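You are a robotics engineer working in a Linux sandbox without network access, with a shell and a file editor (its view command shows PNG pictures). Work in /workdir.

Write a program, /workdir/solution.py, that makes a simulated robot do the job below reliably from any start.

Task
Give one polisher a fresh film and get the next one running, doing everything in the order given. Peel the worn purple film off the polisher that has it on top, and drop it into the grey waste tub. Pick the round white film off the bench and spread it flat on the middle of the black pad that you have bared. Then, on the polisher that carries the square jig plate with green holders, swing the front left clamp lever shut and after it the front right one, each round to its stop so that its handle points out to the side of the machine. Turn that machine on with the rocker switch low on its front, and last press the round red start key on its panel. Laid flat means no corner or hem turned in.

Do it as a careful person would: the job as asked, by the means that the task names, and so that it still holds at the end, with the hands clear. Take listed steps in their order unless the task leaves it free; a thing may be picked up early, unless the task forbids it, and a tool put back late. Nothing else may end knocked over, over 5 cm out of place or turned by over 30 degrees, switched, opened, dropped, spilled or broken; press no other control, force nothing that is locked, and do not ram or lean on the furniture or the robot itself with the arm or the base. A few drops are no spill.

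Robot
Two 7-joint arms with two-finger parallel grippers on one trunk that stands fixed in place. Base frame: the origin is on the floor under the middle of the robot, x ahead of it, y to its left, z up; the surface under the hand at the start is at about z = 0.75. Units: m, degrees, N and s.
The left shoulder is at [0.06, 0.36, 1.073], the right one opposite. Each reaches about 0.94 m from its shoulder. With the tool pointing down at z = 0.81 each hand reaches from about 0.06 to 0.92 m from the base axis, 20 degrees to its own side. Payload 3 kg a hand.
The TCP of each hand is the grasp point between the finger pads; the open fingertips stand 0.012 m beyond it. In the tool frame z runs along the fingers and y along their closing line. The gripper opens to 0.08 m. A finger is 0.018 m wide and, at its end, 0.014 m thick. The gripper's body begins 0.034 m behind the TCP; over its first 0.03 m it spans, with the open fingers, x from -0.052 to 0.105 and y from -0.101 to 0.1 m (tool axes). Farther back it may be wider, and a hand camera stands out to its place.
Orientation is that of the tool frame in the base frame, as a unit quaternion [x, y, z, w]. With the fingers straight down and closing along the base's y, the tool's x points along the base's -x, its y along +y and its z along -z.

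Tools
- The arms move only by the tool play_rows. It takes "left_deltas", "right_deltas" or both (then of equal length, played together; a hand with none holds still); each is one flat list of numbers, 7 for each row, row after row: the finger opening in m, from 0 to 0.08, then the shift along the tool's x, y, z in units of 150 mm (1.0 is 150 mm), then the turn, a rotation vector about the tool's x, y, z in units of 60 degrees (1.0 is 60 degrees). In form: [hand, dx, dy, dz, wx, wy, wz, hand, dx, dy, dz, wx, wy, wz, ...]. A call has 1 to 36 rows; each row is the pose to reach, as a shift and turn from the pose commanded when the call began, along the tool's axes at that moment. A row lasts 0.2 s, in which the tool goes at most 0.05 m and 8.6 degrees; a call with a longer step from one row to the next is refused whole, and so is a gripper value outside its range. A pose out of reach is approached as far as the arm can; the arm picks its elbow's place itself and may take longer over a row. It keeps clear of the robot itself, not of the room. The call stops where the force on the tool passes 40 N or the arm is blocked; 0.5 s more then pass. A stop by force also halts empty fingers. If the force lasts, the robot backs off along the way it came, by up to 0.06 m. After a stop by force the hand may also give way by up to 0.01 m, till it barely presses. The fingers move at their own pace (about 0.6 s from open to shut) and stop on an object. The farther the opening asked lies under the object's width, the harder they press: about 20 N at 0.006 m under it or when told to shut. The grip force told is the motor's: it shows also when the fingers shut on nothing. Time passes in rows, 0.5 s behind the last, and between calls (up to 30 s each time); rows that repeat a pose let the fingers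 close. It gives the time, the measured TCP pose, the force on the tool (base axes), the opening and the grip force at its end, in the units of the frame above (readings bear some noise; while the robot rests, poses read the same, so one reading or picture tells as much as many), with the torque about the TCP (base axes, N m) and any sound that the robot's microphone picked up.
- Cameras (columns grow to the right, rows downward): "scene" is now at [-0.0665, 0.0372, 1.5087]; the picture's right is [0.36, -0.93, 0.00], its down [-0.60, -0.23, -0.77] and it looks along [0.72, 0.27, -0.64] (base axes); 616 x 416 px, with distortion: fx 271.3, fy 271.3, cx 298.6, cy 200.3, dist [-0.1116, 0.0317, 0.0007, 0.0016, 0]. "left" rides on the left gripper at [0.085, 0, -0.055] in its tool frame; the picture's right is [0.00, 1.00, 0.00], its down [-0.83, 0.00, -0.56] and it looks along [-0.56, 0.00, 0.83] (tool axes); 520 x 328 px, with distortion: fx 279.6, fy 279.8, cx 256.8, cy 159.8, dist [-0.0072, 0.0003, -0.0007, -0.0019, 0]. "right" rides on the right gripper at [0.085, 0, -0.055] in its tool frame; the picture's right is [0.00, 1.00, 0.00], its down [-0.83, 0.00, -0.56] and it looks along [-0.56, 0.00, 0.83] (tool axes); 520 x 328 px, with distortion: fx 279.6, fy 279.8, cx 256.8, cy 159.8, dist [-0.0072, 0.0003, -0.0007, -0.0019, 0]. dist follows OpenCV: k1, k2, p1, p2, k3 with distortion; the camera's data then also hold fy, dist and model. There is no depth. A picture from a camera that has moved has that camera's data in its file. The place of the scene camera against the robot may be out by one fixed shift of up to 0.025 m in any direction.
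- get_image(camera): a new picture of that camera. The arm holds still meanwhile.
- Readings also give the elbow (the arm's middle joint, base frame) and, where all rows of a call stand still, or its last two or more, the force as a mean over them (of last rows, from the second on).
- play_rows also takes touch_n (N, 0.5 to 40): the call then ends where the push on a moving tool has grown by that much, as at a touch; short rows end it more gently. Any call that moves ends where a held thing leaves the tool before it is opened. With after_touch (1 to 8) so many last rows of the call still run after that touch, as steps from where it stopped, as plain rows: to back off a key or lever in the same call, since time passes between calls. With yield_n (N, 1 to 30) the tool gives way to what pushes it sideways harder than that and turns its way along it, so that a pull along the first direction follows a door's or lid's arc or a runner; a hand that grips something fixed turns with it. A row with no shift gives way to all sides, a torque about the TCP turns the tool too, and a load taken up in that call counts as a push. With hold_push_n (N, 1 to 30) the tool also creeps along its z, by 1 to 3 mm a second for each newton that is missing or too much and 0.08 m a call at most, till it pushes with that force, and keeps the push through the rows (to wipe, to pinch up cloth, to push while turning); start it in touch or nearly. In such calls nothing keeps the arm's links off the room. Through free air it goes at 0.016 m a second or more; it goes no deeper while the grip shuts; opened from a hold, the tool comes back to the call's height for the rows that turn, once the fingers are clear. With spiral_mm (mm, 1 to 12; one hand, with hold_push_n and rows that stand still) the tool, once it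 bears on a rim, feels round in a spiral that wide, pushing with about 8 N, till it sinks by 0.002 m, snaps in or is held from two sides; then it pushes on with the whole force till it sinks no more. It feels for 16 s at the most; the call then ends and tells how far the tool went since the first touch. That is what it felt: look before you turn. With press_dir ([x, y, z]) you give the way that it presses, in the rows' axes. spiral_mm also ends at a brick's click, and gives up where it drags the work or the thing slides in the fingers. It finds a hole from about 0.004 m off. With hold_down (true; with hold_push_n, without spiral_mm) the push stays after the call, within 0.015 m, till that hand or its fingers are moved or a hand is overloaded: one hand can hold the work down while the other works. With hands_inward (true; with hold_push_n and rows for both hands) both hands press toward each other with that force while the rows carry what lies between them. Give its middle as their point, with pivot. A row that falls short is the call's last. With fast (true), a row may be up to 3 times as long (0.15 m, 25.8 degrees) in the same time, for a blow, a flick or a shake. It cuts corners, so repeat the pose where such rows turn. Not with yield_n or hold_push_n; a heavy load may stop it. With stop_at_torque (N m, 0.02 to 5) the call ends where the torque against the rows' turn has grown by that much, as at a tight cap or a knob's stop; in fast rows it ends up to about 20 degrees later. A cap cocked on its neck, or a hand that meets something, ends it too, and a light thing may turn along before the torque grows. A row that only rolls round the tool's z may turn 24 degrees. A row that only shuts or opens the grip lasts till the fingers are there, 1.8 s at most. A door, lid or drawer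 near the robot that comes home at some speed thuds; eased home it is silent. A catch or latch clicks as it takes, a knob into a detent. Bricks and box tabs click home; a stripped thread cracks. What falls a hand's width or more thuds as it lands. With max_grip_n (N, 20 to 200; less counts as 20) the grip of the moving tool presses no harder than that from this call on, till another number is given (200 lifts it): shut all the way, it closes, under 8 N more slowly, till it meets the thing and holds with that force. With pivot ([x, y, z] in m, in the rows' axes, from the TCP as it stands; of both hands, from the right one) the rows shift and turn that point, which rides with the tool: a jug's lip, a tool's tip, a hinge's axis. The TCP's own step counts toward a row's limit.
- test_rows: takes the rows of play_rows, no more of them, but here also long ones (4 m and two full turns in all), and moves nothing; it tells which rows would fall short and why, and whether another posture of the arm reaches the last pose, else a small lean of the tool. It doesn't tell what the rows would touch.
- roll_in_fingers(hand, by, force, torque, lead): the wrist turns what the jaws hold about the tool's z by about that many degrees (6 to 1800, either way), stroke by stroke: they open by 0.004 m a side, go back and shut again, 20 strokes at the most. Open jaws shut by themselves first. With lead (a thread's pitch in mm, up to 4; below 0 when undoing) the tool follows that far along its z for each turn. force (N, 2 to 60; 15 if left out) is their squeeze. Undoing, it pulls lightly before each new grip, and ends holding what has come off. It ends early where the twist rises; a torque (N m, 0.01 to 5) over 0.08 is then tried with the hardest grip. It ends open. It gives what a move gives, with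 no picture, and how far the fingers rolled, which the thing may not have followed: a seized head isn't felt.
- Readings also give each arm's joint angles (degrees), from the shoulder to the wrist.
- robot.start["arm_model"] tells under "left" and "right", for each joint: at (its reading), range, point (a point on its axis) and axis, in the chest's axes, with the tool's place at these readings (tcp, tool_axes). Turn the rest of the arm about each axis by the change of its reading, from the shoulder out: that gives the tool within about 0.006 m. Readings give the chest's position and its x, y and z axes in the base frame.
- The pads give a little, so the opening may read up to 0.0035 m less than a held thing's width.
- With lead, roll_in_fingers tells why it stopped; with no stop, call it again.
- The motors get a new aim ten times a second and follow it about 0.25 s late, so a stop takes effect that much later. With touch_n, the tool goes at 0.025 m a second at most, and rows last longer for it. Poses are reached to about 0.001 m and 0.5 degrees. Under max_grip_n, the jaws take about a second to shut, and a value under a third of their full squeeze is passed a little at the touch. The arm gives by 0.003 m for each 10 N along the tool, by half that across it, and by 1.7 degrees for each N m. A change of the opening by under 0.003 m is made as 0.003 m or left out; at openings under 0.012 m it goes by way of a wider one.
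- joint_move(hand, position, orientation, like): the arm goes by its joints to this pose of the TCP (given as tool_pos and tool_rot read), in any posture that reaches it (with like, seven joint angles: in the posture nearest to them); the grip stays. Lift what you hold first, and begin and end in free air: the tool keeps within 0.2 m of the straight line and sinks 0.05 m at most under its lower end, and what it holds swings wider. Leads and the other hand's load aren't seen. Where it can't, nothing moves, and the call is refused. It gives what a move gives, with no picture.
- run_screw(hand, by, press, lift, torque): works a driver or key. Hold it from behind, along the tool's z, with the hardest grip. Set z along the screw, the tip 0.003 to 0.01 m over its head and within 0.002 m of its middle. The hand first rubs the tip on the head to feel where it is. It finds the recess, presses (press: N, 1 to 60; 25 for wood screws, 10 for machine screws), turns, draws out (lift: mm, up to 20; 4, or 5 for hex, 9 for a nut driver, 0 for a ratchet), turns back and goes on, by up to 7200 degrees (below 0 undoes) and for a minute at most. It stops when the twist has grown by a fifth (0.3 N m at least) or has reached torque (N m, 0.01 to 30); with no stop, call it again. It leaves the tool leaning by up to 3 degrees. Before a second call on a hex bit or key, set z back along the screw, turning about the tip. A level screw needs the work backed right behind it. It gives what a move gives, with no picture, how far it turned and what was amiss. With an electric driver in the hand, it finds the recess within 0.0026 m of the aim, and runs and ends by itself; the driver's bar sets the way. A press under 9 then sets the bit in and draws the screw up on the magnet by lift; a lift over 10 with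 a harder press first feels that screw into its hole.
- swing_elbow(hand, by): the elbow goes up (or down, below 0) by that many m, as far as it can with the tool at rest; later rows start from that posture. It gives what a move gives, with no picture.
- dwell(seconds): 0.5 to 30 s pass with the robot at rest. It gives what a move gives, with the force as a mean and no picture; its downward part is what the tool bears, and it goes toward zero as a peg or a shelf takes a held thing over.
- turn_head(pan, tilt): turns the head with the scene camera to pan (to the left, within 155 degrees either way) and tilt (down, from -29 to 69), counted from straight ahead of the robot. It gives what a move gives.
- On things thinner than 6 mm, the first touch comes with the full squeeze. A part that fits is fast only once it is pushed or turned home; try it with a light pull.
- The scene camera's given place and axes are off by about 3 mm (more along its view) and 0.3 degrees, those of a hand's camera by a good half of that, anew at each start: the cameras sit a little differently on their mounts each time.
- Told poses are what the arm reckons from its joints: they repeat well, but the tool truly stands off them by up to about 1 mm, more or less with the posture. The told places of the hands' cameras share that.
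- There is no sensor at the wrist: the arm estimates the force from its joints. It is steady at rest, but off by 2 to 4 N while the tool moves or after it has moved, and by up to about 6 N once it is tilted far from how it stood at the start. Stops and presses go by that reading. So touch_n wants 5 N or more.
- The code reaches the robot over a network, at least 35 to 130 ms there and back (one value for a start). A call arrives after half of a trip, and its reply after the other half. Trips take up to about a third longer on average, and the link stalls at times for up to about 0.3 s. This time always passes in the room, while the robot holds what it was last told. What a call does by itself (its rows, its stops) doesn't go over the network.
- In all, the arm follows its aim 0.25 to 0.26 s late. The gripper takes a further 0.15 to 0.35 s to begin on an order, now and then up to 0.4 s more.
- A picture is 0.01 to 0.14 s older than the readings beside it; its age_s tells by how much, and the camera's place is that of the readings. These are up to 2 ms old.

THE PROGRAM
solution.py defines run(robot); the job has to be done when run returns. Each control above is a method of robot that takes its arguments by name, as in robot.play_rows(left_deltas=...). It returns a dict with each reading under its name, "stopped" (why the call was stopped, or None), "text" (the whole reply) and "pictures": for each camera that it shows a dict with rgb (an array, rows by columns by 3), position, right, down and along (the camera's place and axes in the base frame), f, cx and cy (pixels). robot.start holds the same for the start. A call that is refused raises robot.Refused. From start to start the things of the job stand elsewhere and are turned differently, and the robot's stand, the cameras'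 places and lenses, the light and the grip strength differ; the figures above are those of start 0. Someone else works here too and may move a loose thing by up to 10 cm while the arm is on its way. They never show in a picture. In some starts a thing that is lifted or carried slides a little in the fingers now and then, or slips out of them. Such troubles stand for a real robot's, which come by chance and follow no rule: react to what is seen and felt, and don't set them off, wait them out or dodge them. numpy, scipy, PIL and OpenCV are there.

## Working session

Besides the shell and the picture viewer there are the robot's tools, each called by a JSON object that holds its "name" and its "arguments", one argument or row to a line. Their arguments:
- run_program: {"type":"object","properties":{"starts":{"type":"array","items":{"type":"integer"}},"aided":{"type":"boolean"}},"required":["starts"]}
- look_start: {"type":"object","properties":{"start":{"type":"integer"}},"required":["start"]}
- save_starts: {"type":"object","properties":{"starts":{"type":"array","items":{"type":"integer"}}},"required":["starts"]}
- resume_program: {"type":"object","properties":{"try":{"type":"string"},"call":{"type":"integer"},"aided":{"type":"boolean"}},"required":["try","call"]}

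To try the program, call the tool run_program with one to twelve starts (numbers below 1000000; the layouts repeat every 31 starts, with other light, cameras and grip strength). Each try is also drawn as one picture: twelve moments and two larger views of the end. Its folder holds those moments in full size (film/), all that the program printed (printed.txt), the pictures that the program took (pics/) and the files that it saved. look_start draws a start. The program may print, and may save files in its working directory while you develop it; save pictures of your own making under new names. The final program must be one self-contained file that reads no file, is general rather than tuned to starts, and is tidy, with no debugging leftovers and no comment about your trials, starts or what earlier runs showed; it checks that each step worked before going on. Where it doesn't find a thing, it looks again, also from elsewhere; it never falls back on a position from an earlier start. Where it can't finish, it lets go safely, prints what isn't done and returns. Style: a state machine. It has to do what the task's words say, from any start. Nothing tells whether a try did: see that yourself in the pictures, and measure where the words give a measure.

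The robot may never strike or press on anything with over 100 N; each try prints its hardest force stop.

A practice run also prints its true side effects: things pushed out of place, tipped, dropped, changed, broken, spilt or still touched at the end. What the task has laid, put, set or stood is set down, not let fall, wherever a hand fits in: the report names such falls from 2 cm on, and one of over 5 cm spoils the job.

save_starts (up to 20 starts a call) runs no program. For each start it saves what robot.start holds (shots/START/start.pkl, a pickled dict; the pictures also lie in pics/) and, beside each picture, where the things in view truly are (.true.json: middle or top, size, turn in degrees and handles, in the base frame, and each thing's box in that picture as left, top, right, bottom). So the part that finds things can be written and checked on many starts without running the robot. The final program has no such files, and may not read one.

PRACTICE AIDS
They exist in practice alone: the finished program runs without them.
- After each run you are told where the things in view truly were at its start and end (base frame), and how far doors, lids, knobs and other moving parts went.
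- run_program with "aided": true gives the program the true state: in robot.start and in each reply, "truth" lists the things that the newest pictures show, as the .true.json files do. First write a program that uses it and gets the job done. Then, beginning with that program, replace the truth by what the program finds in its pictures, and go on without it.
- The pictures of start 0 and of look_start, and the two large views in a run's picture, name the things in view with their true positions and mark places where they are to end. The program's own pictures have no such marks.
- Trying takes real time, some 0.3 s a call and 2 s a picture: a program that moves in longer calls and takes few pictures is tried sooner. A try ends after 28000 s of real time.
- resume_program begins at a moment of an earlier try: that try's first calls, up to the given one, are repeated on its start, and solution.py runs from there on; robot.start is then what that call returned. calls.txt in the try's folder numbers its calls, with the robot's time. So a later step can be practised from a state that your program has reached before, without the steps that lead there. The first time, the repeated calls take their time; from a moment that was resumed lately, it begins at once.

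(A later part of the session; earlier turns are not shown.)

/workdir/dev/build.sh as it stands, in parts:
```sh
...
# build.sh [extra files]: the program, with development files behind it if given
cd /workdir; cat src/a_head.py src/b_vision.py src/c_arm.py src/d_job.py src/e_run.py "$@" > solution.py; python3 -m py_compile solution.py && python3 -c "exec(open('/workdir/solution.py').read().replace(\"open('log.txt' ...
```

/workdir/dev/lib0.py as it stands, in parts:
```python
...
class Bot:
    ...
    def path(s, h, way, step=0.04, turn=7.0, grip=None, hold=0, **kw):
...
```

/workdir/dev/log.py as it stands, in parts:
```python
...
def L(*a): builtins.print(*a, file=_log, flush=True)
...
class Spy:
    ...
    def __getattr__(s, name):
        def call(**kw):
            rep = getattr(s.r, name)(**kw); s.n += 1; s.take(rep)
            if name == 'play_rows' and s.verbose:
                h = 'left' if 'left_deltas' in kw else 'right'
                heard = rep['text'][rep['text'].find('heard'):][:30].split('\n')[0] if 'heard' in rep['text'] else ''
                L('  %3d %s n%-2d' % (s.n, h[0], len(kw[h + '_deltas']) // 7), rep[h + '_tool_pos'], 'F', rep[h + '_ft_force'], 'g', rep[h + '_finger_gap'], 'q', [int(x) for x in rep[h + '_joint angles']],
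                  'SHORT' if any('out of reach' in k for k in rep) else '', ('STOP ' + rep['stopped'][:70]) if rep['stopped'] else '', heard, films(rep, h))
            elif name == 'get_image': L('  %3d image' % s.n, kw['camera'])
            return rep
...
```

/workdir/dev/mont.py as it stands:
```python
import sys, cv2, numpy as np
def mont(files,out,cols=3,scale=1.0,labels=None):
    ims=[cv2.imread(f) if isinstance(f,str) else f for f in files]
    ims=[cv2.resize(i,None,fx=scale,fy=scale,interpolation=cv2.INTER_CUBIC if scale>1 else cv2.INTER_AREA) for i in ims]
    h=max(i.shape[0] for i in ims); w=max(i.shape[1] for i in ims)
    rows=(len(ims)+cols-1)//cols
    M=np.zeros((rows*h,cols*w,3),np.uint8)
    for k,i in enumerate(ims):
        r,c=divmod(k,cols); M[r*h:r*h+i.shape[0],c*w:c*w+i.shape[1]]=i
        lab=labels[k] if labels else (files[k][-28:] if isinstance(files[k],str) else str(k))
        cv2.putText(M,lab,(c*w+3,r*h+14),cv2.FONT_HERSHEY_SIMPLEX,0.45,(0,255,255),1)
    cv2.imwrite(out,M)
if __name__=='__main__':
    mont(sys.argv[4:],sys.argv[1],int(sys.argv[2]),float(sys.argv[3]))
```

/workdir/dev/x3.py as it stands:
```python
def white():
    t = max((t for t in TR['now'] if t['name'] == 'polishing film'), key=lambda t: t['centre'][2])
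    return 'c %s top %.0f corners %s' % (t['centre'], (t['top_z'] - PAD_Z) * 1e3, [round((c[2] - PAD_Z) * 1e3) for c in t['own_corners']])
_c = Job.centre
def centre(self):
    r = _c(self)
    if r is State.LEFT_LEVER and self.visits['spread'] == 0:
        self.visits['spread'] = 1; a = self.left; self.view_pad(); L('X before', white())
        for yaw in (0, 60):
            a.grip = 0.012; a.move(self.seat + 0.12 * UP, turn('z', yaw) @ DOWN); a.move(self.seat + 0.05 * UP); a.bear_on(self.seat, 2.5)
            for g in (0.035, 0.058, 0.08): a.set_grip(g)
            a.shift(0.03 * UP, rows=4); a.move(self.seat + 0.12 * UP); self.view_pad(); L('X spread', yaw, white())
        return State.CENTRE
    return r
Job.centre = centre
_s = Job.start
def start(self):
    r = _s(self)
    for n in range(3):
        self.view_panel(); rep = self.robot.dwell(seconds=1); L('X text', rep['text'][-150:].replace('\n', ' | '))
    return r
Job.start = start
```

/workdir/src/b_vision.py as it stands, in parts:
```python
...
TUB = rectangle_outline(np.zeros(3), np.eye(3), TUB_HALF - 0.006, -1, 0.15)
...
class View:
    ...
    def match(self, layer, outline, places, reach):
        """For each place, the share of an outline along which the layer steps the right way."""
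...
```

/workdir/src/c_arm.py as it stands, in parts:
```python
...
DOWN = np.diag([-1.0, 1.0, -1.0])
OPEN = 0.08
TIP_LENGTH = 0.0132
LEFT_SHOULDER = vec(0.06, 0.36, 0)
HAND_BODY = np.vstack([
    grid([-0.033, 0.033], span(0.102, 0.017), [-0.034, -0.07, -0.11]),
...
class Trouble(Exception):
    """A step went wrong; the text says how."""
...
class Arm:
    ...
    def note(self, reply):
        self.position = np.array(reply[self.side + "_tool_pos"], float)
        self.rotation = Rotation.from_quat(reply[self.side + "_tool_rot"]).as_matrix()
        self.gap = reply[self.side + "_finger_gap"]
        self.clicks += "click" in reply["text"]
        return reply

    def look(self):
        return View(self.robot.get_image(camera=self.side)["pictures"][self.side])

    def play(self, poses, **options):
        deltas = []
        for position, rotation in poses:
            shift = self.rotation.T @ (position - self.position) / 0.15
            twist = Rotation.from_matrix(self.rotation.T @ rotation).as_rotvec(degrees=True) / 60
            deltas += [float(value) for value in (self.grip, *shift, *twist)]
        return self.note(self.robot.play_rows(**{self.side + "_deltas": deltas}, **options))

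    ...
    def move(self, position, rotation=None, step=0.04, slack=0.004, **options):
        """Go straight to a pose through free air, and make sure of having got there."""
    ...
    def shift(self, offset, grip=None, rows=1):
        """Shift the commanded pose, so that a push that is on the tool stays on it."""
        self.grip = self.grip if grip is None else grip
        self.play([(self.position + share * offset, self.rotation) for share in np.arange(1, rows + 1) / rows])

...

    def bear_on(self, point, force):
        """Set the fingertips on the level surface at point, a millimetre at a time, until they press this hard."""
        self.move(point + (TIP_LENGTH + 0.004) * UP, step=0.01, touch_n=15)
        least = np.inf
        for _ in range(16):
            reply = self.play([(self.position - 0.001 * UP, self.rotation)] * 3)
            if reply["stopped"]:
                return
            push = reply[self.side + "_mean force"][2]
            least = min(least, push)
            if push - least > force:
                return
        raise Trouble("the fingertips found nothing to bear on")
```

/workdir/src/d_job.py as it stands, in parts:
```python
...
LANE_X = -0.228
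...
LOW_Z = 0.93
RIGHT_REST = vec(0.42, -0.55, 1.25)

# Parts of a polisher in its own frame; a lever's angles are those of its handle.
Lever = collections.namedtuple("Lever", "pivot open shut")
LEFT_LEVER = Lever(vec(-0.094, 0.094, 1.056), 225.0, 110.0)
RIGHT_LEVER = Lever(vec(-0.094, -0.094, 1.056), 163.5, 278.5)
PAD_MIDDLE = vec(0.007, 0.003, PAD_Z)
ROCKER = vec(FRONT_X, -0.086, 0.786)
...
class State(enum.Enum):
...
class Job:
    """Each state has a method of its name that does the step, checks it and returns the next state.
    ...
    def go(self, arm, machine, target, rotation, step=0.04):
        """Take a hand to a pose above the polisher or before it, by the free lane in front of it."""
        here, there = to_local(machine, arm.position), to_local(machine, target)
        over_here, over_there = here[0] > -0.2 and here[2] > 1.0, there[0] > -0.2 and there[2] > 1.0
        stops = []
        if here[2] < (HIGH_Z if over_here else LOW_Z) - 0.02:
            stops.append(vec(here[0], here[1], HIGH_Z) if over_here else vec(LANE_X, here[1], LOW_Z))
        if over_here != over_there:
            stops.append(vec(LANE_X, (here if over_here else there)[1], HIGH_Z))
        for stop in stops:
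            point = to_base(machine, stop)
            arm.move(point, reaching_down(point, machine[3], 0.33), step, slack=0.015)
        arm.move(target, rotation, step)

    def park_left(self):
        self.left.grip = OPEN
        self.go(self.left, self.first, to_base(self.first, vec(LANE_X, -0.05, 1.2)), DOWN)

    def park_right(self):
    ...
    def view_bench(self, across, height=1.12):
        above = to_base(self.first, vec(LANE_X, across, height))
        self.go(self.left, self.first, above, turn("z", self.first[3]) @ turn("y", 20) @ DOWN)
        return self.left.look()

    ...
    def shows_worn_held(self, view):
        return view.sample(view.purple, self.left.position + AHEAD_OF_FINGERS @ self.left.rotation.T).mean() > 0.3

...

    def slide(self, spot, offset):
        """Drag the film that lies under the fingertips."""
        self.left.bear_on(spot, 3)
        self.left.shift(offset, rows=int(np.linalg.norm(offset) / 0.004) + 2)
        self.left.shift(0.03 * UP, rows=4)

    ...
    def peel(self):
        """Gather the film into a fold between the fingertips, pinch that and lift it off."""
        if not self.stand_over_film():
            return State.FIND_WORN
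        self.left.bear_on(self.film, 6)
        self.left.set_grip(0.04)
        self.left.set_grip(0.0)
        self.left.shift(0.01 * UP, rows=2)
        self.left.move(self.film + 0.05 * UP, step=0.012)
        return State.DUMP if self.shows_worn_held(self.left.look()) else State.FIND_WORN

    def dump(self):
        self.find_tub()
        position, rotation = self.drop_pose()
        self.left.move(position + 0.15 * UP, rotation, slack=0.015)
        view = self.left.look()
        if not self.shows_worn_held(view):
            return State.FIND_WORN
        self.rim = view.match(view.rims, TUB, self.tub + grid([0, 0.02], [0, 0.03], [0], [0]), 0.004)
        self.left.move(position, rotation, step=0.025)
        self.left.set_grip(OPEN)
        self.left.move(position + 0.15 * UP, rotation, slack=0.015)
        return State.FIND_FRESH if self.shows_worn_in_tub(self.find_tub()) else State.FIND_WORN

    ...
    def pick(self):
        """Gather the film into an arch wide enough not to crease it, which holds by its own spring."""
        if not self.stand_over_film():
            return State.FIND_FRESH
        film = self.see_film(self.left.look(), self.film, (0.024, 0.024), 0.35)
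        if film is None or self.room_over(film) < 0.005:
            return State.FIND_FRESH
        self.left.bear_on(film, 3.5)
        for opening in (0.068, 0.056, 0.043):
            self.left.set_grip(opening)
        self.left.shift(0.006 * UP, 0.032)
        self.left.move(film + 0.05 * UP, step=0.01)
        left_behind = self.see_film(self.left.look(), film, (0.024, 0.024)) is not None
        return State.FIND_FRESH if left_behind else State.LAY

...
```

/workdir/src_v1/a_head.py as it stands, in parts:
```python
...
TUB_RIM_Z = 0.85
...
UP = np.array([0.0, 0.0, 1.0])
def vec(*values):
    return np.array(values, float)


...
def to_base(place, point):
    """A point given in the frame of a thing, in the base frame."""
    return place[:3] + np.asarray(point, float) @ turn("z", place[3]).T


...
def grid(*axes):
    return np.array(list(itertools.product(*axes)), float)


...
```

{"name": "run_program", "arguments": {
  "starts": [12],
  "aided": true
}}

```text
start 12: the program ran to its end; ended at 62 s after 30 calls; force stops 0; side effects: none; picture: runs/026_start12/film.png
truly, at the start (base frame, m): polishing film middle [0.812, 0.419, 1.019], its own corners [[0.767, 0.464, 1.019], [0.767, 0.374, 1.019], [0.857, 0.374, 1.019], [0.857, 0.464, 1.019]], 100% lying open; waste water tub middle [0.525, 0.062, 0.8], turned -3.0 degrees; polishing film middle [0.54, 0.4, 0.75], its own corners [[0.495, 0.445, 0.75], [0.495, 0.355, 0.75], [0.585, 0.355, 0.75], [0.585, 0.445, 0.75]], 100% lying open; first polisher pad seat top [0.812, 0.419, 1.019], turned -90.0 degrees; front left clamp lever middle [0.708, 0.014, 1.043], turned to 115.0 degrees (shut 0.0, open 115.0); front right clamp lever middle [0.702, -0.162, 1.043], turned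 to 115.0 degrees (shut 0.0, open 115.0); mains switch middle [0.639, -0.152, 0.785], turned to -12.0 degrees (shut -12.0, open 12.0); start key middle [0.659, -0.125, 0.87], slid to -0.0 (shut 0.0, open 0.001); front right clamp lever middle [0.697, 0.324, 1.043], turned to 112.0 degrees (shut 0.0, open 115.0); front left clamp lever middle [0.701, 0.501, 1.043], turned to 115.0 degrees (shut 0.0, open 115.0); green-holder polishing jig middle [0.811, -0.073, 1.029], turned -91.0 degrees; rubber polishing pad middle [0.812, 0.419, 1.016], turned -90.0 degrees; platen middle [0.812, 0.419, 1.008], turned to -0.0 degrees (shut 0.0, open 360.0)
truly, at the end (base frame, m): polishing film middle [0.812, 0.419, 1.019], its own corners [[0.767, 0.464, 1.019], [0.767, 0.374, 1.019], [0.857, 0.374, 1.019], [0.857, 0.464, 1.019]], 100% lying open; waste water tub middle [0.525, 0.062, 0.8], turned -3.0 degrees; polishing film middle [0.54, 0.4, 0.75], its own corners [[0.495, 0.445, 0.75], [0.495, 0.355, 0.75], [0.585, 0.355, 0.75], [0.585, 0.445, 0.75]], 100% lying open; first polisher pad seat top [0.812, 0.419, 1.019], turned -90.0 degrees; front left clamp lever middle [0.708, 0.014, 1.043], turned to 115.0 degrees (shut 0.0, open 115.0); front right clamp lever middle [0.702, -0.162, 1.043], turned to 115.0 degrees (shut 0.0, open 115.0); mains switch middle [0.639, -0.152, 0.785], turned to -12.0 degrees (shut -12.0, open 12.0); start key middle [0.659, -0.125, 0.87], slid to -0.0 (shut 0.0, open 0.001); front right clamp lever middle [0.697, 0.324, 1.043], turned to 112.0 degrees (shut 0.0, open 115.0); front left clamp lever middle [0.701, 0.501, 1.043], turned to 115.0 degrees (shut 0.0, open 115.0)
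truly, parts that move: front left clamp lever turns from 0 (shut) to 115 (open) degrees: 115 at the start, 115 to 115 on the way, 115 at the end; front right clamp lever turns from 0 (shut) to 115 (open) degrees: 115 at the start, 115 to 115 on the way, 115 at the end; mains switch turns from -12 (shut) to 12 (open) degrees: -12 at the start, -12 to -12 on the way, -12 at the end; start key slides from 0 (shut) to 1 (open) mm: -0 at the start, -0 to -0 on the way, -0 at the end; front right clamp lever turns from 0 (shut) to 115 (open) degrees: 112 at the start, 112 to 112 on the way, 112 at the end; front left clamp lever turns from 0 (shut) to 115 (open) degrees: 115 at the start, 115 to 115 on the way, 115 at the end; platen turns from 0 (shut) to 360 (open) degrees: -0 at the start, -0 to -0 on the way, -0 at the end; down key slides from 0 (shut) to 1 (open) mm: -0 at the start, -0 to -0 on the way, -0 at the end
```

```bash
cd /workdir; grep -v image runs/026_start12/log.txt | cut -c1-330
```

```text
STATE survey t=0
  FIT PANEL [0.8041 0.4155 0.     0.0134] match 0.99 
X park t=9 [-5, -51, -4, 142, -3, 89, -8] [-0.137, 0.3471, 1.3332] [0.3302 0.4202 1.2006] lean 0.1
X jm t=11 [52, -71, -33, 139, -33, 105, 31] [-0.0701, 0.608, 1.2401] [0.3304 0.4197 1.2003] lean -0.0
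X z1.100 l15 [52, -67, -48, 144, -36, 105, 27] [-0.0571, 0.6119, 1.244] [0.3298 0.4504 1.0995] lean 15.2
X z0.930 l20 [55, -62, -73, 156, -53, 88, 29] [-0.0291, 0.6261, 1.2411] [0.3308 0.4496 0.9302] lean 19.9
X z0.800 l28 [66, -57, -101, 158, -68, 78, 33] [0.025, 0.644, 1.2301] [0.2897 0.4497 0.8005] lean 27.8
X z0.772 l28 [71, -58, -108, 156, -73, 75, 34] [0.0443, 0.652, 1.218] [0.2895 0.4498 0.7712] lean 28.1
X z0.772 l24 [68, -58, -107, 158, -76, 73, 35] [0.027, 0.6509, 1.2188] [0.2908 0.4504 0.7725] lean 24.2
X z0.772 l21 [65, -58, -107, 160, -79, 70, 35] [0.014, 0.648, 1.22] [0.2897 0.4501 0.7715] lean 21.1
X z0.772 l18 [99, -14, -129, 166, -46, 28, 15] [0.1432, 0.4781, 1.3661] [0.2901 0.4497 0.7723] lean 17.8
X z0.800 l25 [89, -7, -112, 165, -25, 37, 2] [0.1362, 0.4312, 1.383] [0.2901 0.4505 0.8002] lean 24.6
X z0.930 l20 [116, 32, -126, 161, 21, 62, -33] [0.0621, 0.2141, 1.3648] [0.3306 0.4491 0.9294] lean 20.0
X z1.200 l0 [125, 59, -155, 141, 21, 94, -39] [-0.0461, 0.1491, 1.2991] [0.3307 0.4219 1.2006] lean -0.0
X jm t=36 [52, -71, -33, 139, -33, 105, 31] [-0.0711, 0.609, 1.2391] [0.3297 0.42   1.1995] lean -0.1
X z1.100 l15 [52, -67, -48, 144, -36, 105, 27] [-0.0571, 0.6119, 1.2449] [0.3301 0.4502 1.1004] lean 15.2
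X z0.930 l20 [55, -62, -73, 156, -53, 88, 29] [-0.0301, 0.6258, 1.24] [0.3304 0.4501 0.9301] lean 20.0
X z0.800 l28 [66, -57, -101, 158, -69, 78, 33] [0.025, 0.644, 1.2299] [0.2897 0.4503 0.7999] lean 27.8
X z0.772 l28 [71, -58, -108, 156, -72, 75, 34] [0.0442, 0.652, 1.2181] [0.2904 0.4495 0.7719] lean 28.2
X swung [65, -75, -106, 155, -80, 92, 37] [0.0029, 0.6769, 1.1291] [0.2902 0.4501 0.7719] lean 28.1
X z0.772 l24 [62, -75, -106, 158, -84, 89, 37] [-0.0119, 0.6728, 1.1319] [0.2904 0.4492 0.7724] lean 24.2
X z0.772 l21 [59, -75, -106, 160, -87, 87, 37] [-0.0322, 0.6691, 1.128] [0.2898 0.4504 0.7714] lean 20.7
X z0.772 l18 [99, -14, -130, 166, -46, 28, 15] [0.1439, 0.4781, 1.3661] [0.2899 0.4504 0.7722] lean 18.2
X z0.800 l25 [92, -6, -115, 165, -24, 37, 1] [0.1379, 0.4262, 1.3828] [0.2902 0.4494 0.8002] lean 24.8
X z0.930 l20 [116, 32, -128, 161, 20, 62, -34] [0.0609, 0.2181, 1.367] [0.3295 0.4502 0.9298] lean 19.9
X z1.200 l0 [125, 59, -155, 141, 21, 94, -39] [-0.048, 0.149, 1.298] [0.3305 0.4194 1.2004] lean 0.0
X jm t=62 [-13, -51, 0, 143, 0, 88, -13] [-0.132, 0.312, 1.3329] [0.3306 0.4201 1.1996] lean -0.1
```

```bash
cd /workdir; python3 - <<'E'
import re
p='src/c_arm.py'; s=open(p).read()
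s=s.replace('''        self.gap = reply[self.side + "_finger_gap"]
''','''        self.push = reply[self.side + "_ft_force"][2]
        self.elbow_z = reply[self.side + "_elbow"][2]
''')
i=s.index('    def bear_on(')
s=s[:i]+'''    def swing_elbow_to(self, height):
        self.note(self.robot.swing_elbow(hand=self.side, by=height - self.elbow_z))

    def take_posture(self, joints):
        """Hold this pose with the arm in the posture nearest to these joint angles."""
        orientation = Rotation.from_matrix(self.rotation).as_quat().tolist()
        self.note(self.robot.joint_move(hand=self.side, position=self.position.tolist(), orientation=orientation, like=joints))

    def bear_on(self, point, force):
        """Set the fingertips on the level surface at point in one stroke, and go on until they press about this hard."""
        touching = point + TIP_LENGTH * UP
        self.move(touching + 0.01 * UP, step=0.01, touch_n=15)
        free = self.push
        rows = [(touching + height * UP, self.rotation) for height in [0.007, 0.004, 0.001] + [-force * GIVE] * 3]
        for _ in range(10):
            reply = self.play(rows)
            if reply["stopped"] or reply[self.side + "_mean force"][2] - free > 0.8 * force:
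                return
            rows = [(self.position - 0.001 * UP, self.rotation)] * 3
        raise Trouble("the fingertips found nothing to bear on")


'''
s=s.replace('TIP_LENGTH = 0.0132\n','TIP_LENGTH = 0.0132\nGIVE = 0.0005\n')
open(p,'w').write(s)

p='src/d_job.py'; s=open(p).read()
s=s.replace('''RIGHT_REST = vec(0.42, -0.55, 1.25)
''','''RIGHT_REST = vec(0.42, -0.55, 1.25)

# The elbow stays up on all ways; it comes down for a touch on the bench, which that makes softer.
ELBOW_UP = [0, -30, 0, 130, 0, 85, 0]
ELBOW_HIGH_Z = 1.4
ELBOW_LOW_Z = 1.12
''')
s=s.replace('''        stops = []
        if here[2] <''','''        stops = []
        if here[2] < TUB_RIM_Z and arm.elbow_z < ELBOW_LOW_Z + 0.1:
            arm.swing_elbow_to(ELBOW_HIGH_Z)
        if here[2] <''')
s=s.replace('''        self.go(self.left, self.first, to_base(self.first, vec(LANE_X, -0.05, 1.2)), DOWN)
''','''        self.go(self.left, self.first, to_base(self.first, vec(LANE_X, -0.05, 1.25)), DOWN)
        self.left.take_posture(ELBOW_UP)
''')
s=s.replace('''    def slide(self, spot, offset):
        """Drag the film that lies under the fingertips."""
        self.left.bear_on(spot, 3)
''','''    def touch_film(self, spot, force):
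        if spot[2] < TUB_RIM_Z:
            self.left.move(spot + 0.033 * UP, step=0.02)
            self.left.swing_elbow_to(ELBOW_LOW_Z)
        self.left.bear_on(spot, force)

    def slide(self, spot, offset):
        """Drag the film that lies under the fingertips."""
        self.touch_film(spot, 3.5)
''')
s=s.replace("self.left.shift(0.03 * UP, rows=4)","self.left.shift(0.025 * UP, rows=4)")
s=s.replace('''        self.left.bear_on(self.film, 6)
''','''        self.touch_film(self.film, 7)
''')
s=s.replace('''        self.left.move(self.film + 0.05 * UP, step=0.012)
        return State.DUMP if self.shows_worn_held(self.left.look()) else State.FIND_WORN
''','''        self.left.move(self.film + 0.04 * UP, step=0.012)
        return State.DUMP if self.shows_worn_held(self.view_bench(-0.15)) else State.FIND_WORN
''')
s=s.replace('''        self.rim = view.match(view.rims, TUB, self.tub + grid([0, 0.02], [0, 0.03], [0], [0]), 0.004)
''','''        self.rim = view.match(view.rims, TUB, self.tub + grid([0, 0.02], [0, 0.03], [0], [0]), 0.004)
''')
s=s.replace("self.left.bear_on(film, 3.5)","self.touch_film(film, 4)")
s=s.replace("self.left.move(film + 0.05 * UP, step=0.01)","self.left.move(film + 0.04 * UP, step=0.01)")
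open(p,'w').write(s)

p='dev/log.py'; s=open(p).read()
s=s.replace("            elif name == 'get_image'","            elif name in ('swing_elbow', 'joint_move'): L('  %3d' % s.n, name, kw.get('by', ''), 'q', [int(x) for x in rep[kw['hand'] + '_joint angles']], rep[kw['hand'] + '_elbow'], rep['stopped'] or '')\n            elif name == 'get_image'")
open(p,'w').write(s)
p='dev/x3.py'; s=open(p).read()
open(p,'w').write(s[s.index('_s = Job.start'):])
E
dev/build.sh dev/log.py dev/x3.py
```

```text
built
```

{"name": "run_program", "arguments": {
  "starts": [22,2,5,6],
  "aided": true
}}

```text
start 22: the program ran to its end; ended at 166 s after 107 calls; force stops 0; side effects: none; picture: runs/027_start22/film.png
truly, at the start (base frame, m): polishing film middle [0.562, 0.469, 1.019], its own corners [[0.517, 0.514, 1.019], [0.517, 0.424, 1.019], [0.607, 0.424, 1.019], [0.607, 0.514, 1.019]], 100% lying open; waste water tub middle [0.265, 0.184, 0.8], turned -104.0 degrees; polishing film middle [0.29, 0.45, 0.75], its own corners [[0.245, 0.495, 0.75], [0.245, 0.405, 0.75], [0.335, 0.405, 0.75], [0.335, 0.495, 0.75]], 100% lying open; first polisher pad seat top [0.562, 0.469, 1.019], turned -90.0 degrees; front left clamp lever middle [0.458, 0.064, 1.043], turned to 115.0 degrees (shut 0.0, open 115.0); front right clamp lever middle [0.452, -0.112, 1.043], turned to 115.0 degrees (shut 0.0, open 115.0); mains switch middle [0.389, -0.102, 0.785], turned to -12.0 degrees (shut -12.0, open 12.0); start key middle [0.409, -0.075, 0.87], slid to -0.0 (shut 0.0, open 0.001); front right clamp lever middle [0.447, 0.374, 1.043], turned to 112.0 degrees (shut 0.0, open 115.0); front left clamp lever middle [0.451, 0.551, 1.043], turned to 115.0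 degrees (shut 0.0, open 115.0); rubber polishing pad middle [0.562, 0.469, 1.016], turned -90.0 degrees; platen middle [0.562, 0.469, 1.008], turned to -0.0 degrees (shut 0.0, open 360.0); back right clamp lever middle [0.663, 0.376, 1.043], turned to 115.0 degrees (shut 0.0, open 115.0); back left clamp lever middle [0.66, 0.553, 1.043], turned to 115.0 degrees (shut 0.0, open 115.0); green-holder polishing jig middle [0.561, -0.022, 1.029], turned -91.0 degrees; back right clamp lever middle [0.651, -0.131, 1.043], turned to 0.0 degrees (shut 0.0, open 115.0)
truly, at the end (base frame, m): polishing film middle [0.27, 0.191, 0.764], its own corners [[0.211, 0.206, 0.754], [0.257, 0.131, 0.754], [0.328, 0.176, 0.781], [0.286, 0.251, 0.769]], 100% lying open; waste water tub middle [0.265, 0.184, 0.8], turned -104.0 degrees; polishing film middle [0.561, 0.471, 1.023], its own corners [[0.515, 0.513, 1.027], [0.519, 0.425, 1.019], [0.608, 0.429, 1.024], [0.604, 0.517, 1.019]], 100% lying open; first polisher pad seat top [0.562, 0.469, 1.019], turned -90.0 degrees; front left clamp lever middle [0.464, 0.086, 1.043], turned to 0.0 degrees (shut 0.0, open 115.0); front right clamp lever middle [0.469, -0.129, 1.043], turned to 0.0 degrees (shut 0.0, open 115.0); mains switch middle [0.389, -0.102, 0.785], turned to 12.0 degrees (shut -12.0, open 12.0); start key middle [0.409, -0.075, 0.87], slid to -0.0 (shut 0.0, open 0.001); front right clamp lever middle [0.447, 0.374, 1.043], turned to 112.0 degrees (shut 0.0, open 115.0); front left clamp lever middle [0.451, 0.551, 1.043], turned to 115.0 degrees (shut 0.0, open 115.0); front left clamp lever middle [0.617, -0.715, 1.043], turned to 115.0 degrees (shut 0.0, open 115.0); rubber polishing pad middle [0.562, 0.469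, 1.016], turned -90.0 degrees; platen middle [0.562, 0.469, 1.008], turned to 0.0 degrees (shut 0.0, open 360.0); bottle cap middle [0.51, -0.455, 0.902], turned -70.0 degrees; start key middle [0.404, 0.412, 0.87], slid to -0.0 (shut 0.0, open 0.001); back right clamp lever middle [0.663, 0.376, 1.043], turned to 115.0 degrees (shut 0.0, open 115.0)
truly, parts that move: front left clamp lever turns from 0 (shut) to 115 (open) degrees: 115 at the start, -0 to 115 on the way, 0 at the end; front right clamp lever turns from 0 (shut) to 115 (open) degrees: 115 at the start, -0 to 115 on the way, 0 at the end; mains switch turns from -12 (shut) to 12 (open) degrees: -12 at the start, -12 to 12 on the way, 12 at the end; start key slides from 0 (shut) to 1 (open) mm: -0 at the start, -0 to 1 on the way, -0 at the end; front right clamp lever turns from 0 (shut) to 115 (open) degrees: 112 at the start, 112 to 112 on the way, 112 at the end; front left clamp lever turns from 0 (shut) to 115 (open) degrees: 115 at the start, 115 to 115 on the way, 115 at the end; platen turns from 0 (shut) to 360 (open) degrees: -0 at the start, -408 to -0 on the way, 0 at the end; back right clamp lever turns from 0 (shut) to 115 (open) degrees: 115 at the start, 115 to 115 on the way, 115 at the end
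The job is done.

start 2: the program ran to its end; ended at 215 s after 133 calls; force stops 1, the hardest at 40 N; side effects: none; picture: runs/027_start2/film.png
truly, at the start (base frame, m): polishing film middle [0.612, 0.419, 1.019], its own corners [[0.567, 0.464, 1.019], [0.567, 0.374, 1.019], [0.657, 0.374, 1.019], [0.657, 0.464, 1.019]], 100% lying open; waste water tub middle [0.309, 0.083, 0.8], turned 88.0 degrees; polishing film middle [0.34, 0.4, 0.75], its own corners [[0.295, 0.445, 0.75], [0.295, 0.355, 0.75], [0.385, 0.355, 0.75], [0.385, 0.445, 0.75]], 100% lying open; first polisher pad seat top [0.612, 0.419, 1.019], turned -90.0 degrees; front left clamp lever middle [0.508, 0.014, 1.043], turned to 115.0 degrees (shut 0.0, open 115.0); front right clamp lever middle [0.502, -0.162, 1.043], turned to 115.0 degrees (shut 0.0, open 115.0); mains switch middle [0.439, -0.152, 0.785], turned to -12.0 degrees (shut -12.0, open 12.0); start key middle [0.459, -0.125, 0.87], slid to -0.0 (shut 0.0, open 0.001); green-holder polishing jig middle [0.611, -0.072, 1.029], turned -91.0 degrees; front right clamp lever middle [0.497, 0.324, 1.043], turned to 112.0 degrees (shut 0.0, open 115.0); back right clamp lever middle [0.713, 0.326, 1.043], turned to 115.0 degrees (shut 0.0, open 115.0); platen middle [0.618, -0.069, 1.008], turned to 0.0 degrees (shut 0.0, open 360.0); rubber polishing pad middle [0.612, 0.419, 1.016], turned -90.0 degrees; front left clamp lever middle [0.501, 0.501, 1.043], turned to 115.0 degrees (shut 0.0, open 115.0); platen middle [0.612, 0.419, 1.008], turned to -0.0 degrees (shut 0.0, open 360.0); back right clamp lever middle [0.701, -0.181, 1.043], turned to 0.0 degrees (shut 0.0, open 115.0)
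truly, at the end (base frame, m): polishing film middle [0.313, 0.095, 0.763], its own corners [[0.258, 0.077, 0.771], [0.335, 0.042, 0.764], [0.358, 0.109, 0.784], [0.299, 0.152, 0.754]], 88% lying open; waste water tub middle [0.309, 0.083, 0.8], turned 88.0 degrees; polishing film middle [0.612, 0.419, 1.022], its own corners [[0.567, 0.464, 1.026], [0.567, 0.375, 1.02], [0.656, 0.374, 1.024], [0.657, 0.463, 1.019]], 100% lying open; first polisher pad seat top [0.612, 0.419, 1.019], turned -90.0 degrees; front left clamp lever middle [0.514, 0.036, 1.043], turned to 0.0 degrees (shut 0.0, open 115.0); front right clamp lever middle [0.519, -0.179, 1.043], turned to 0.0 degrees (shut 0.0, open 115.0); mains switch middle [0.439, -0.152, 0.785], turned to 12.0 degrees (shut -12.0, open 12.0); start key middle [0.459, -0.125, 0.87], slid to -0.0 (shut 0.0, open 0.001); front right clamp lever middle [0.497, 0.324, 1.043], turned to 112.0 degrees (shut 0.0, open 115.0); front left clamp lever middle [0.501, 0.501, 1.043], turned to 115.0 degrees (shut 0.0, open 115.0); rubber polishing pad middle [0.611, 0.411, 1.016], turned -92.0 degrees; platen middle [0.612, 0.419, 1.008], turned to 0.1 degrees (shut 0.0, open 360.0); bottle cap middle [0.56, -0.505, 0.902], turned -70.0 degrees; front left clamp lever middle [0.667, -0.765, 1.043], turned to 115.0 degrees (shut 0.0, open 115.0); start key middle [0.454, 0.362, 0.87], slid to -0.0 (shut 0.0, open 0.001); back right clamp lever middle [0.713, 0.326, 1.043], turned to 115.0 degrees (shut 0.0, open 115.0)
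truly, parts that move: front left clamp lever turns from 0 (shut) to 115 (open) degrees: 115 at the start, -0 to 115 on the way, 0 at the end; front right clamp lever turns from 0 (shut) to 115 (open) degrees: 115 at the start, -0 to 115 on the way, 0 at the end; mains switch turns from -12 (shut) to 12 (open) degrees: -12 at the start, -12 to 12 on the way, 12 at the end; start key slides from 0 (shut) to 1 (open) mm: -0 at the start, -0 to 0.8 on the way, -0 at the end; front right clamp lever turns from 0 (shut) to 115 (open) degrees: 112 at the start, 112 to 112 on the way, 112 at the end; back right clamp lever turns from 0 (shut) to 115 (open) degrees: 115 at the start, 115 to 115 on the way, 115 at the end; platen turns from 0 (shut) to 360 (open) degrees: 0 at the start, 0 to 0 on the way, 0 at the end; front left clamp lever turns from 0 (shut) to 115 (open) degrees: 115 at the start, 115 to 115 on the way, 115 at the end
Could not peel the purple film off: the left hand met something on its way.
The job is done.

start 5: the program ran to its end; ended at 183 s after 109 calls; force stops 0; side effects: none; picture: runs/027_start5/film.png
truly, at the start (base frame, m): polishing film middle [0.662, 0.419, 1.019], its own corners [[0.617, 0.464, 1.019], [0.617, 0.374, 1.019], [0.707, 0.374, 1.019], [0.707, 0.464, 1.019]], 100% lying open; waste water tub middle [0.359, 0.064, 0.8], turned 3.0 degrees; polishing film middle [0.39, 0.4, 0.75], its own corners [[0.345, 0.445, 0.75], [0.345, 0.355, 0.75], [0.435, 0.355, 0.75], [0.435, 0.445, 0.75]], 100% lying open; first polisher pad seat top [0.662, 0.419, 1.019], turned -90.0 degrees; front left clamp lever middle [0.558, 0.014, 1.043], turned to 115.0 degrees (shut 0.0, open 115.0); front right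 clamp lever middle [0.552, -0.162, 1.043], turned to 115.0 degrees (shut 0.0, open 115.0); mains switch middle [0.489, -0.152, 0.785], turned to -12.0 degrees (shut -12.0, open 12.0); start key middle [0.509, -0.125, 0.87], slid to -0.0 (shut 0.0, open 0.001); green-holder polishing jig middle [0.661, -0.073, 1.029], turned -91.0 degrees; back right clamp lever middle [0.751, -0.181, 1.043], turned to 0.0 degrees (shut 0.0, open 115.0); front right clamp lever middle [0.547, 0.324, 1.043], turned to 112.0 degrees (shut 0.0, open 115.0); back left clamp lever middle [0.758, 0.034, 1.043], turned to 0.0 degrees (shut 0.0, open 115.0); front left clamp lever middle [0.551, 0.501, 1.043], turned to 115.0 degrees (shut 0.0, open 115.0); rubber polishing pad middle [0.662, 0.419, 1.016], turned -90.0 degrees; back right clamp lever middle [0.763, 0.325, 1.043], turned to 115.0 degrees (shut 0.0, open 115.0); platen middle [0.662, 0.419, 1.008], turned to -0.0 degrees (shut 0.0, open 360.0)
truly, at the end (base frame, m): polishing film middle [0.36, 0.063, 0.769], its own corners [[0.316, 0.103, 0.759], [0.318, 0.02, 0.763], [0.404, 0.023, 0.763], [0.402, 0.107, 0.774]], 99% lying open; waste water tub middle [0.359, 0.064, 0.8], turned 3.0 degrees; polishing film middle [0.66, 0.419, 1.022], its own corners [[0.616, 0.464, 1.02], [0.615, 0.375, 1.02], [0.704, 0.375, 1.027], [0.704, 0.463, 1.03]], 100% lying open; first polisher pad seat top [0.662, 0.419, 1.019], turned -90.0 degrees; front left clamp lever middle [0.564, 0.036, 1.043], turned to 0.0 degrees (shut 0.0, open 115.0); front right clamp lever middle [0.569, -0.179, 1.043], turned to 0.0 degrees (shut 0.0, open 115.0); mains switch middle [0.489, -0.152, 0.785], turned to 12.0 degrees (shut -12.0, open 12.0);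 start key middle [0.509, -0.125, 0.87], slid to -0.0 (shut 0.0, open 0.001); front right clamp lever middle [0.547, 0.324, 1.043], turned to 112.0 degrees (shut 0.0, open 115.0); front left clamp lever middle [0.551, 0.501, 1.043], turned to 115.0 degrees (shut 0.0, open 115.0); rubber polishing pad middle [0.662, 0.419, 1.016], turned -90.0 degrees; platen middle [0.662, 0.419, 1.008], turned to 0.0 degrees (shut 0.0, open 360.0); start key middle [0.504, 0.361, 0.87], slid to -0.0 (shut 0.0, open 0.001); clear key middle [0.504, 0.384, 0.87], slid to -0.0 (shut 0.0, open 0.001); jog key middle [0.504, 0.406, 0.87], slid to -0.0 (shut 0.0, open 0.001); down key middle [0.504, 0.429, 0.87], slid to -0.0 (shut 0.0, open 0.001)
truly, parts that move: front left clamp lever turns from 0 (shut) to 115 (open) degrees: 115 at the start, -0 to 115 on the way, 0 at the end; front right clamp lever turns from 0 (shut) to 115 (open) degrees: 115 at the start, -0 to 115 on the way, 0 at the end; mains switch turns from -12 (shut) to 12 (open) degrees: -12 at the start, -12 to 12 on the way, 12 at the end; start key slides from 0 (shut) to 1 (open) mm: -0 at the start, -0 to 0.9 on the way, -0 at the end; back right clamp lever turns from 0 (shut) to 115 (open) degrees: 0 at the start, 0 to 0 on the way, 0 at the end; front right clamp lever turns from 0 (shut) to 115 (open) degrees: 112 at the start, 112 to 112 on the way, 112 at the end; back left clamp lever turns from 0 (shut) to 115 (open) degrees: 0 at the start, 0 to 115 on the way, 0 at the end; front left clamp lever turns from 0 (shut) to 115 (open) degrees: 115 at the start, 115 to 115 on the way, 115 at the end
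The job is done.

start 6: the program ran to its end; ended at 182 s after 114 calls; force stops 0; side effects: none; picture: runs/027_start6/film.png
truly, at the start (base frame, m): polishing film middle [0.762, 0.419, 1.019], its own corners [[0.717, 0.464, 1.019], [0.717, 0.374, 1.019], [0.807, 0.374, 1.019], [0.807, 0.464, 1.019]], 100% lying open; waste water tub middle [0.462, -0.021, 0.8], turned -72.0 degrees; polishing film middle [0.49, 0.4, 0.75], its own corners [[0.445, 0.445, 0.75], [0.445, 0.355, 0.75], [0.535, 0.355, 0.75], [0.535, 0.445, 0.75]], 100% lying open; first polisher pad seat top [0.762, 0.419, 1.019], turned -90.0 degrees; front left clamp lever middle [0.658, 0.014, 1.043], turned to 115.0 degrees (shut 0.0, open 115.0); front right clamp lever middle [0.652, -0.162, 1.043], turned to 115.0 degrees (shut 0.0, open 115.0); mains switch middle [0.589, -0.152, 0.785], turned to -12.0 degrees (shut -12.0, open 12.0); start key middle [0.609, -0.125, 0.87], slid to -0.0 (shut 0.0, open 0.001); front right clamp lever middle [0.647, 0.324, 1.043], turned to 112.0 degrees (shut 0.0, open 115.0); front left clamp lever middle [0.651, 0.501, 1.043], turned to 115.0 degrees (shut 0.0, open 115.0); rubber polishing pad middle [0.762, 0.419, 1.016], turned -90.0 degrees; platen middle [0.762, 0.419, 1.008], turned to -0.0 degrees (shut 0.0, open 360.0); back right clamp lever middle [0.863, 0.326, 1.043], turned to 115.0 degrees (shut 0.0, open 115.0); back left clamp lever middle [0.86, 0.503, 1.043], turned to 115.0 degrees (shut 0.0, open 115.0); green-holder polishing jig middle [0.761, -0.072, 1.029], turned -91.0 degrees; start key middle [0.604, 0.362, 0.87], slid to -0.0 (shut 0.0, open 0.001)
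truly, at the end (base frame, m): polishing film middle [0.464, -0.02, 0.769], its own corners [[0.464, 0.041, 0.756], [0.403, -0.022, 0.754], [0.468, -0.082, 0.766], [0.52, -0.016, 0.795]], 100% lying open; waste water tub middle [0.462, -0.021, 0.8], turned -72.0 degrees; polishing film middle [0.763, 0.42, 1.019], its own corners [[0.717, 0.465, 1.019], [0.719, 0.375, 1.019], [0.808, 0.376, 1.019], [0.807, 0.466, 1.019]], 100% lying open; first polisher pad seat top [0.762, 0.419, 1.019], turned -90.0 degrees; front left clamp lever middle [0.664, 0.036, 1.043], turned to 0.0 degrees (shut 0.0, open 115.0); front right clamp lever middle [0.669, -0.179, 1.043], turned to 0.0 degrees (shut 0.0, open 115.0); mains switch middle [0.589, -0.152, 0.785], turned to 12.0 degrees (shut -12.0, open 12.0); start key middle [0.609, -0.125, 0.87], slid to -0.0 (shut 0.0, open 0.001); front right clamp lever middle [0.647, 0.324, 1.043], turned to 112.0 degrees (shut 0.0, open 115.0); front left clamp lever middle [0.651, 0.501, 1.043], turned to 115.0 degrees (shut 0.0, open 115.0); rubber polishing pad middle [0.762, 0.419, 1.016], turned -90.0 degrees; platen middle [0.762, 0.419, 1.008], turned to 0.0 degrees (shut 0.0, open 360.0); start key middle [0.604, 0.362, 0.87], slid to -0.0 (shut 0.0, open 0.001); down key middle [0.604, 0.429, 0.87], slid to -0.0 (shut 0.0, open 0.001); back right clamp lever middle [0.863, 0.326, 1.043], turned to 115.0 degrees (shut 0.0, open 115.0); back left clamp lever middle [0.86, 0.503, 1.043], turned to 115.0 degrees (shut 0.0, open 115.0)
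truly, parts that move: front left clamp lever turns from 0 (shut) to 115 (open) degrees: 115 at the start, -0 to 115 on the way, 0 at the end; front right clamp lever turns from 0 (shut) to 115 (open) degrees: 115 at the start, -0 to 115 on the way, 0 at the end; mains switch turns from -12 (shut) to 12 (open) degrees: -12 at the start, -12 to 12 on the way, 12 at the end; start key slides from 0 (shut) to 1 (open) mm: -0 at the start, -0 to 0.7 on the way, -0 at the end; front right clamp lever turns from 0 (shut) to 115 (open) degrees: 112 at the start, 112 to 112 on the way, 112 at the end; front left clamp lever turns from 0 (shut) to 115 (open) degrees: 115 at the start, 115 to 115 on the way, 115 at the end; platen turns from 0 (shut) to 360 (open) degrees: -0 at the start, -382.8 to -0 on the way, 0 at the end; back right clamp lever turns from 0 (shut) to 115 (open) degrees: 115 at the start, 0 to 115 on the way, 115 at the end
The job is done.
```

```bash
cd /workdir; for r in runs/027_*; do echo $r; grep -E 'swing|joint_move|INFO|PRINT|STOP|heard|X ' $r/log.txt | cut -c1-200; done; python3 - <<'E'
import sys,glob; sys.path.insert(0,'dev')
from mont import mont
fs=[]
for s in (22,2,5,6): fs+=sorted(glob.glob(f'runs/027_start{s}/pics/*_left.png'))[-5:][1:4]
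mont(fs,'dev/m1.png',3,0.8)
E
```

```text
runs/027_start2
   31 l n7  [0.575, 0.414, 1.1349] F [-1.3, -0.9, 1.1] g 0.0016 q [0, -7, -5, 117, 0, 70, -5]  STOP stopped in row 3 (left hand): the force on the tool passed its limit a  film [0.573, 0.414, 1.118] t
PRINT Could not peel the purple film off: the left hand met something on its way.
  INFO rim [ 0.4981  0.2055 -0.0063 -0.2302]
   60 swing_elbow -0.19509999999999983 q [-77, -75, 107, 166, 103, 71, -63] [0.0679, 0.039, 1.1299] 
   69 swing_elbow 0.266 q [-136, -9, 145, 168, 61, 6, -51] [0.1789, 0.312, 1.373] 
   89 joint_move  q [0, -42, 0, 130, 0, 92, 0] [-0.091, 0.3599, 1.362] 
   97 r n8  [0.4815, 0.0584, 1.0564] F [-2.8, -2.5, 0.6] g 0.0 q [26, 9, 19, 109, -3, 62, 73]  STOP stopped in row 7 (right hand): the force on the tool changed by as muc heard: click 
  103 r n8  [0.4992, -0.2105, 1.0566] F [-3.8, -0.3, 0.2] g 0.0 q [21, -13, -2, 135, 0, 57, -39]  STOP stopped in row 8 (right hand): the force on the tool changed by as muc heard: click 
  112 l n10 [0.4295, -0.2022, 0.7898] F [-0.2, -1.2, -0.7] g 0.08 q [66, 43, -5, 100, -52, 37, 116]  STOP stopped in row 9 (left hand): the force on the tool changed by as much heard: click film [0.31
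  INFO lit 0.33991984
  119 l n9  [0.4523, -0.1723, 0.8751] F [-2.8, -1.3, -0.9] g 0.08 q [62, 31, -4, 108, -51, 39, 109]  STOP stopped in row 7 (left hand): the force on the tool changed by as much heard: click film [0.31
X text -0.0, 0.0001, 1.0731] | chest axes: [[1.0, 0.0, 0.0], [0.0, 1.0, 0.0], [0.0, 0.0, 1.0]] | head pan, tilt: [1.8, 45.8] | stops so far: 1, the hardest at 40 N
X text -0.0, 0.0001, 1.0731] | chest axes: [[1.0, 0.0, 0.0], [0.0, 1.0, 0.0], [0.0, 0.0, 1.0]] | head pan, tilt: [1.8, 45.8] | stops so far: 1, the hardest at 40 N
X text -0.0, 0.0001, 1.0731] | chest axes: [[1.0, 0.0, 0.0], [0.0, 1.0, 0.0], [0.0, 0.0, 1.0]] | head pan, tilt: [1.8, 45.8] | stops so far: 1, the hardest at 40 N
  133 joint_move  q [0, -42, 0, 130, 0, 92, 0] [-0.0911, 0.36, 1.363] 
PRINT The job is done.
runs/027_start22
  INFO rim [ 0.5611 -0.0633 -0.073  -0.2323]
   34 swing_elbow -0.21099999999999985 q [-82, -76, 109, 171, 107, 73, -74] [0.095, 0.039, 1.1191] 
   43 swing_elbow 0.2798999999999998 q [-126, -10, 126, 171, 78, 8, -77] [0.1771, 0.3109, 1.374] 
   63 joint_move  q [-11, -50, 0, 134, 0, 95, -11] [-0.1251, 0.3229, 1.3391] 
   71 r n8  [0.4317, 0.108, 1.057] F [-2.0, -2.6, 1.5] g 0.0 q [32, 9, 20, 108, -3, 62, 79]  STOP stopped in row 7 (right hand): the force on the tool changed by as muc heard: click 
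   77 r n8  [0.4493, -0.1607, 1.0555] F [-5.4, 1.2, 1.7] g 0.0 q [30, -17, -3, 140, -1, 57, -31]  STOP stopped in row 8 (right hand): the force on the tool changed by as muc heard: click 
   86 l n10 [0.3789, -0.1503, 0.791] F [-1.4, 1.6, -1.4] g 0.08 q [-56, -63, 123, 118, 35, 23, 62]  STOP stopped in row 8 (left hand): the force on the tool changed by as much heard: click film [0.27,
  INFO lit 0.30571496
   93 l n10 [0.4023, -0.1207, 0.875] F [-2.1, 1.9, -2.4] g 0.08 q [-52, -54, 114, 125, 31, 25, 57]  STOP stopped in row 8 (left hand): the force on the tool changed by as much heard: click film [0.27,
X text -0.3968, 1.3851] | chest position: [-0.0001, 0.0001, 1.073] | chest axes: [[1.0, 0.0, 0.0], [0.0, 1.0, 0.0], [0.0, 0.0, 1.0]] | head pan, tilt: [18.3, 47.6]
X text -0.3968, 1.3851] | chest position: [-0.0001, 0.0001, 1.073] | chest axes: [[1.0, 0.0, 0.0], [0.0, 1.0, 0.0], [0.0, 0.0, 1.0]] | head pan, tilt: [18.3, 47.6]
X text -0.3968, 1.3851] | chest position: [-0.0001, 0.0001, 1.073] | chest axes: [[1.0, 0.0, 0.0], [0.0, 1.0, 0.0], [0.0, 0.0, 1.0]] | head pan, tilt: [18.3, 47.6]
  107 joint_move  q [-14, -50, 0, 134, 0, 95, -13] [-0.1229, 0.3132, 1.3389] 
PRINT The job is done.
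runs/027_start5
  INFO rim [ 0.2594 -0.0181  0.1108 -0.1624]
   37 swing_elbow -0.2489999999999999 q [85, 48, -70, 157, 88, 44, -63] [0.156, 0.11, 1.2599] 
   65 joint_move  q [0, -33, 0, 124, 0, 89, 0] [-0.0448, 0.3611, 1.382] 
   72 r n8  [0.5311, 0.0588, 1.0574] F [-4.2, -0.1, 2.2] g 0.0 q [25, 15, 17, 100, -5, 64, 70]  STOP stopped in row 7 (right hand): the force on the tool changed by as muc heard: click 
   78 r n8  [0.5492, -0.2109, 1.0562] F [-6.6, 0.1, -0.8] g 0.0 q [15, -4, 1, 126, 0, 58, -42]  STOP stopped in row 8 (right hand): the force on the tool changed by as muc heard: click 
   88 l n9  [0.4793, -0.204, 0.7915] F [-2.2, 0.5, -1.4] g 0.08 q [50, 47, 9, 93, -63, 43, 115]  STOP stopped in row 9 (left hand): the force on the tool changed by as much heard: click film [0.36, 0.
  INFO lit 0.273612
   95 l n9  [0.5012, -0.173, 0.8734] F [-3.8, -0.3, 0.5] g 0.08 q [46, 35, 10, 101, -60, 43, 109]  STOP stopped in row 8 (left hand): the force on the tool changed by as much heard: click film [0.36, 
X text , -0.3819, 1.388] | chest position: [0.0001, 0.0001, 1.0731] | chest axes: [[1.0, 0.0, 0.0], [0.0, 1.0, 0.0], [0.0, 0.0, 1.0]] | head pan, tilt: [6.8, 48.4]
X text , -0.3819, 1.388] | chest position: [0.0001, 0.0001, 1.0731] | chest axes: [[1.0, 0.0, 0.0], [0.0, 1.0, 0.0], [0.0, 0.0, 1.0]] | head pan, tilt: [6.8, 48.4]
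X text , -0.3819, 1.388] | chest position: [0.0001, 0.0001, 1.0731] | chest axes: [[1.0, 0.0, 0.0], [0.0, 1.0, 0.0], [0.0, 0.0, 1.0]] | head pan, tilt: [6.8, 48.4]
  109 joint_move  q [0, -34, 0, 125, 0, 89, 0] [-0.05, 0.3608, 1.3811] 
PRINT The job is done.
runs/027_start6
  INFO rim [ 0.2947 -0.0551 -0.1238 -0.0613]
   41 swing_elbow -0.2258 q [-88, 65, 71, 140, -87, 60, 47] [0.146, 0.6559, 1.1801] 
   50 swing_elbow 0.21719999999999984 q [-34, 19, 23, 147, -29, 16, 15] [0.2251, 0.434, 1.3449] 
   70 joint_move  q [-5, -16, 3, 110, 0, 86, -2] [0.05, 0.3539, 1.3989] 
   77 r n8  [0.6328, 0.0567, 1.0557] F [-2.6, -1.0, 0.8] g 0.0 q [26, 31, 12, 77, -6, 72, 65]  STOP stopped in row 7 (right hand): the force on the tool changed by as muc heard: click 
   83 r n8  [0.6496, -0.2109, 1.057] F [-5.0, 2.0, 1.7] g 0.0 q [4, 11, 10, 106, -2, 62, -44]  STOP stopped in row 7 (right hand): the force on the tool changed by as muc heard: click 
   93 l n10 [0.59, -0.2018, 0.7903] F [-0.8, -1.3, 0.7] g 0.0798 q [43, 61, 13, 67, -58, 56, 110]  STOP stopped in row 9 (left hand): the force on the tool changed by as much heard: click film [0.464,
  INFO lit 0.33357742
  100 l n9  [0.6015, -0.1715, 0.8743] F [-1.6, -0.1, -0.2] g 0.08 q [36, 45, 15, 85, -61, 45, 99]  STOP stopped in row 7 (left hand): the force on the tool changed by as much heard: click film [0.464,
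X text 9, -0.3691, 1.3899] | chest position: [0.0, 0.0001, 1.0731] | chest axes: [[1.0, 0.0, 0.0], [0.0, 1.0, 0.0], [0.0, 0.0, 1.0]] | head pan, tilt: [16.7, 42.2]
X text 9, -0.3691, 1.3899] | chest position: [0.0, 0.0001, 1.0731] | chest axes: [[1.0, 0.0, 0.0], [0.0, 1.0, 0.0], [0.0, 0.0, 1.0]] | head pan, tilt: [16.7, 42.2]
X text 9, -0.3691, 1.3899] | chest position: [0.0, 0.0001, 1.0731] | chest axes: [[1.0, 0.0, 0.0], [0.0, 1.0, 0.0], [0.0, 0.0, 1.0]] | head pan, tilt: [16.7, 42.2]
  114 joint_move  q [-2, -16, 0, 110, 0, 86, -1] [0.0499, 0.359, 1.399] 
PRINT The job is done.
```

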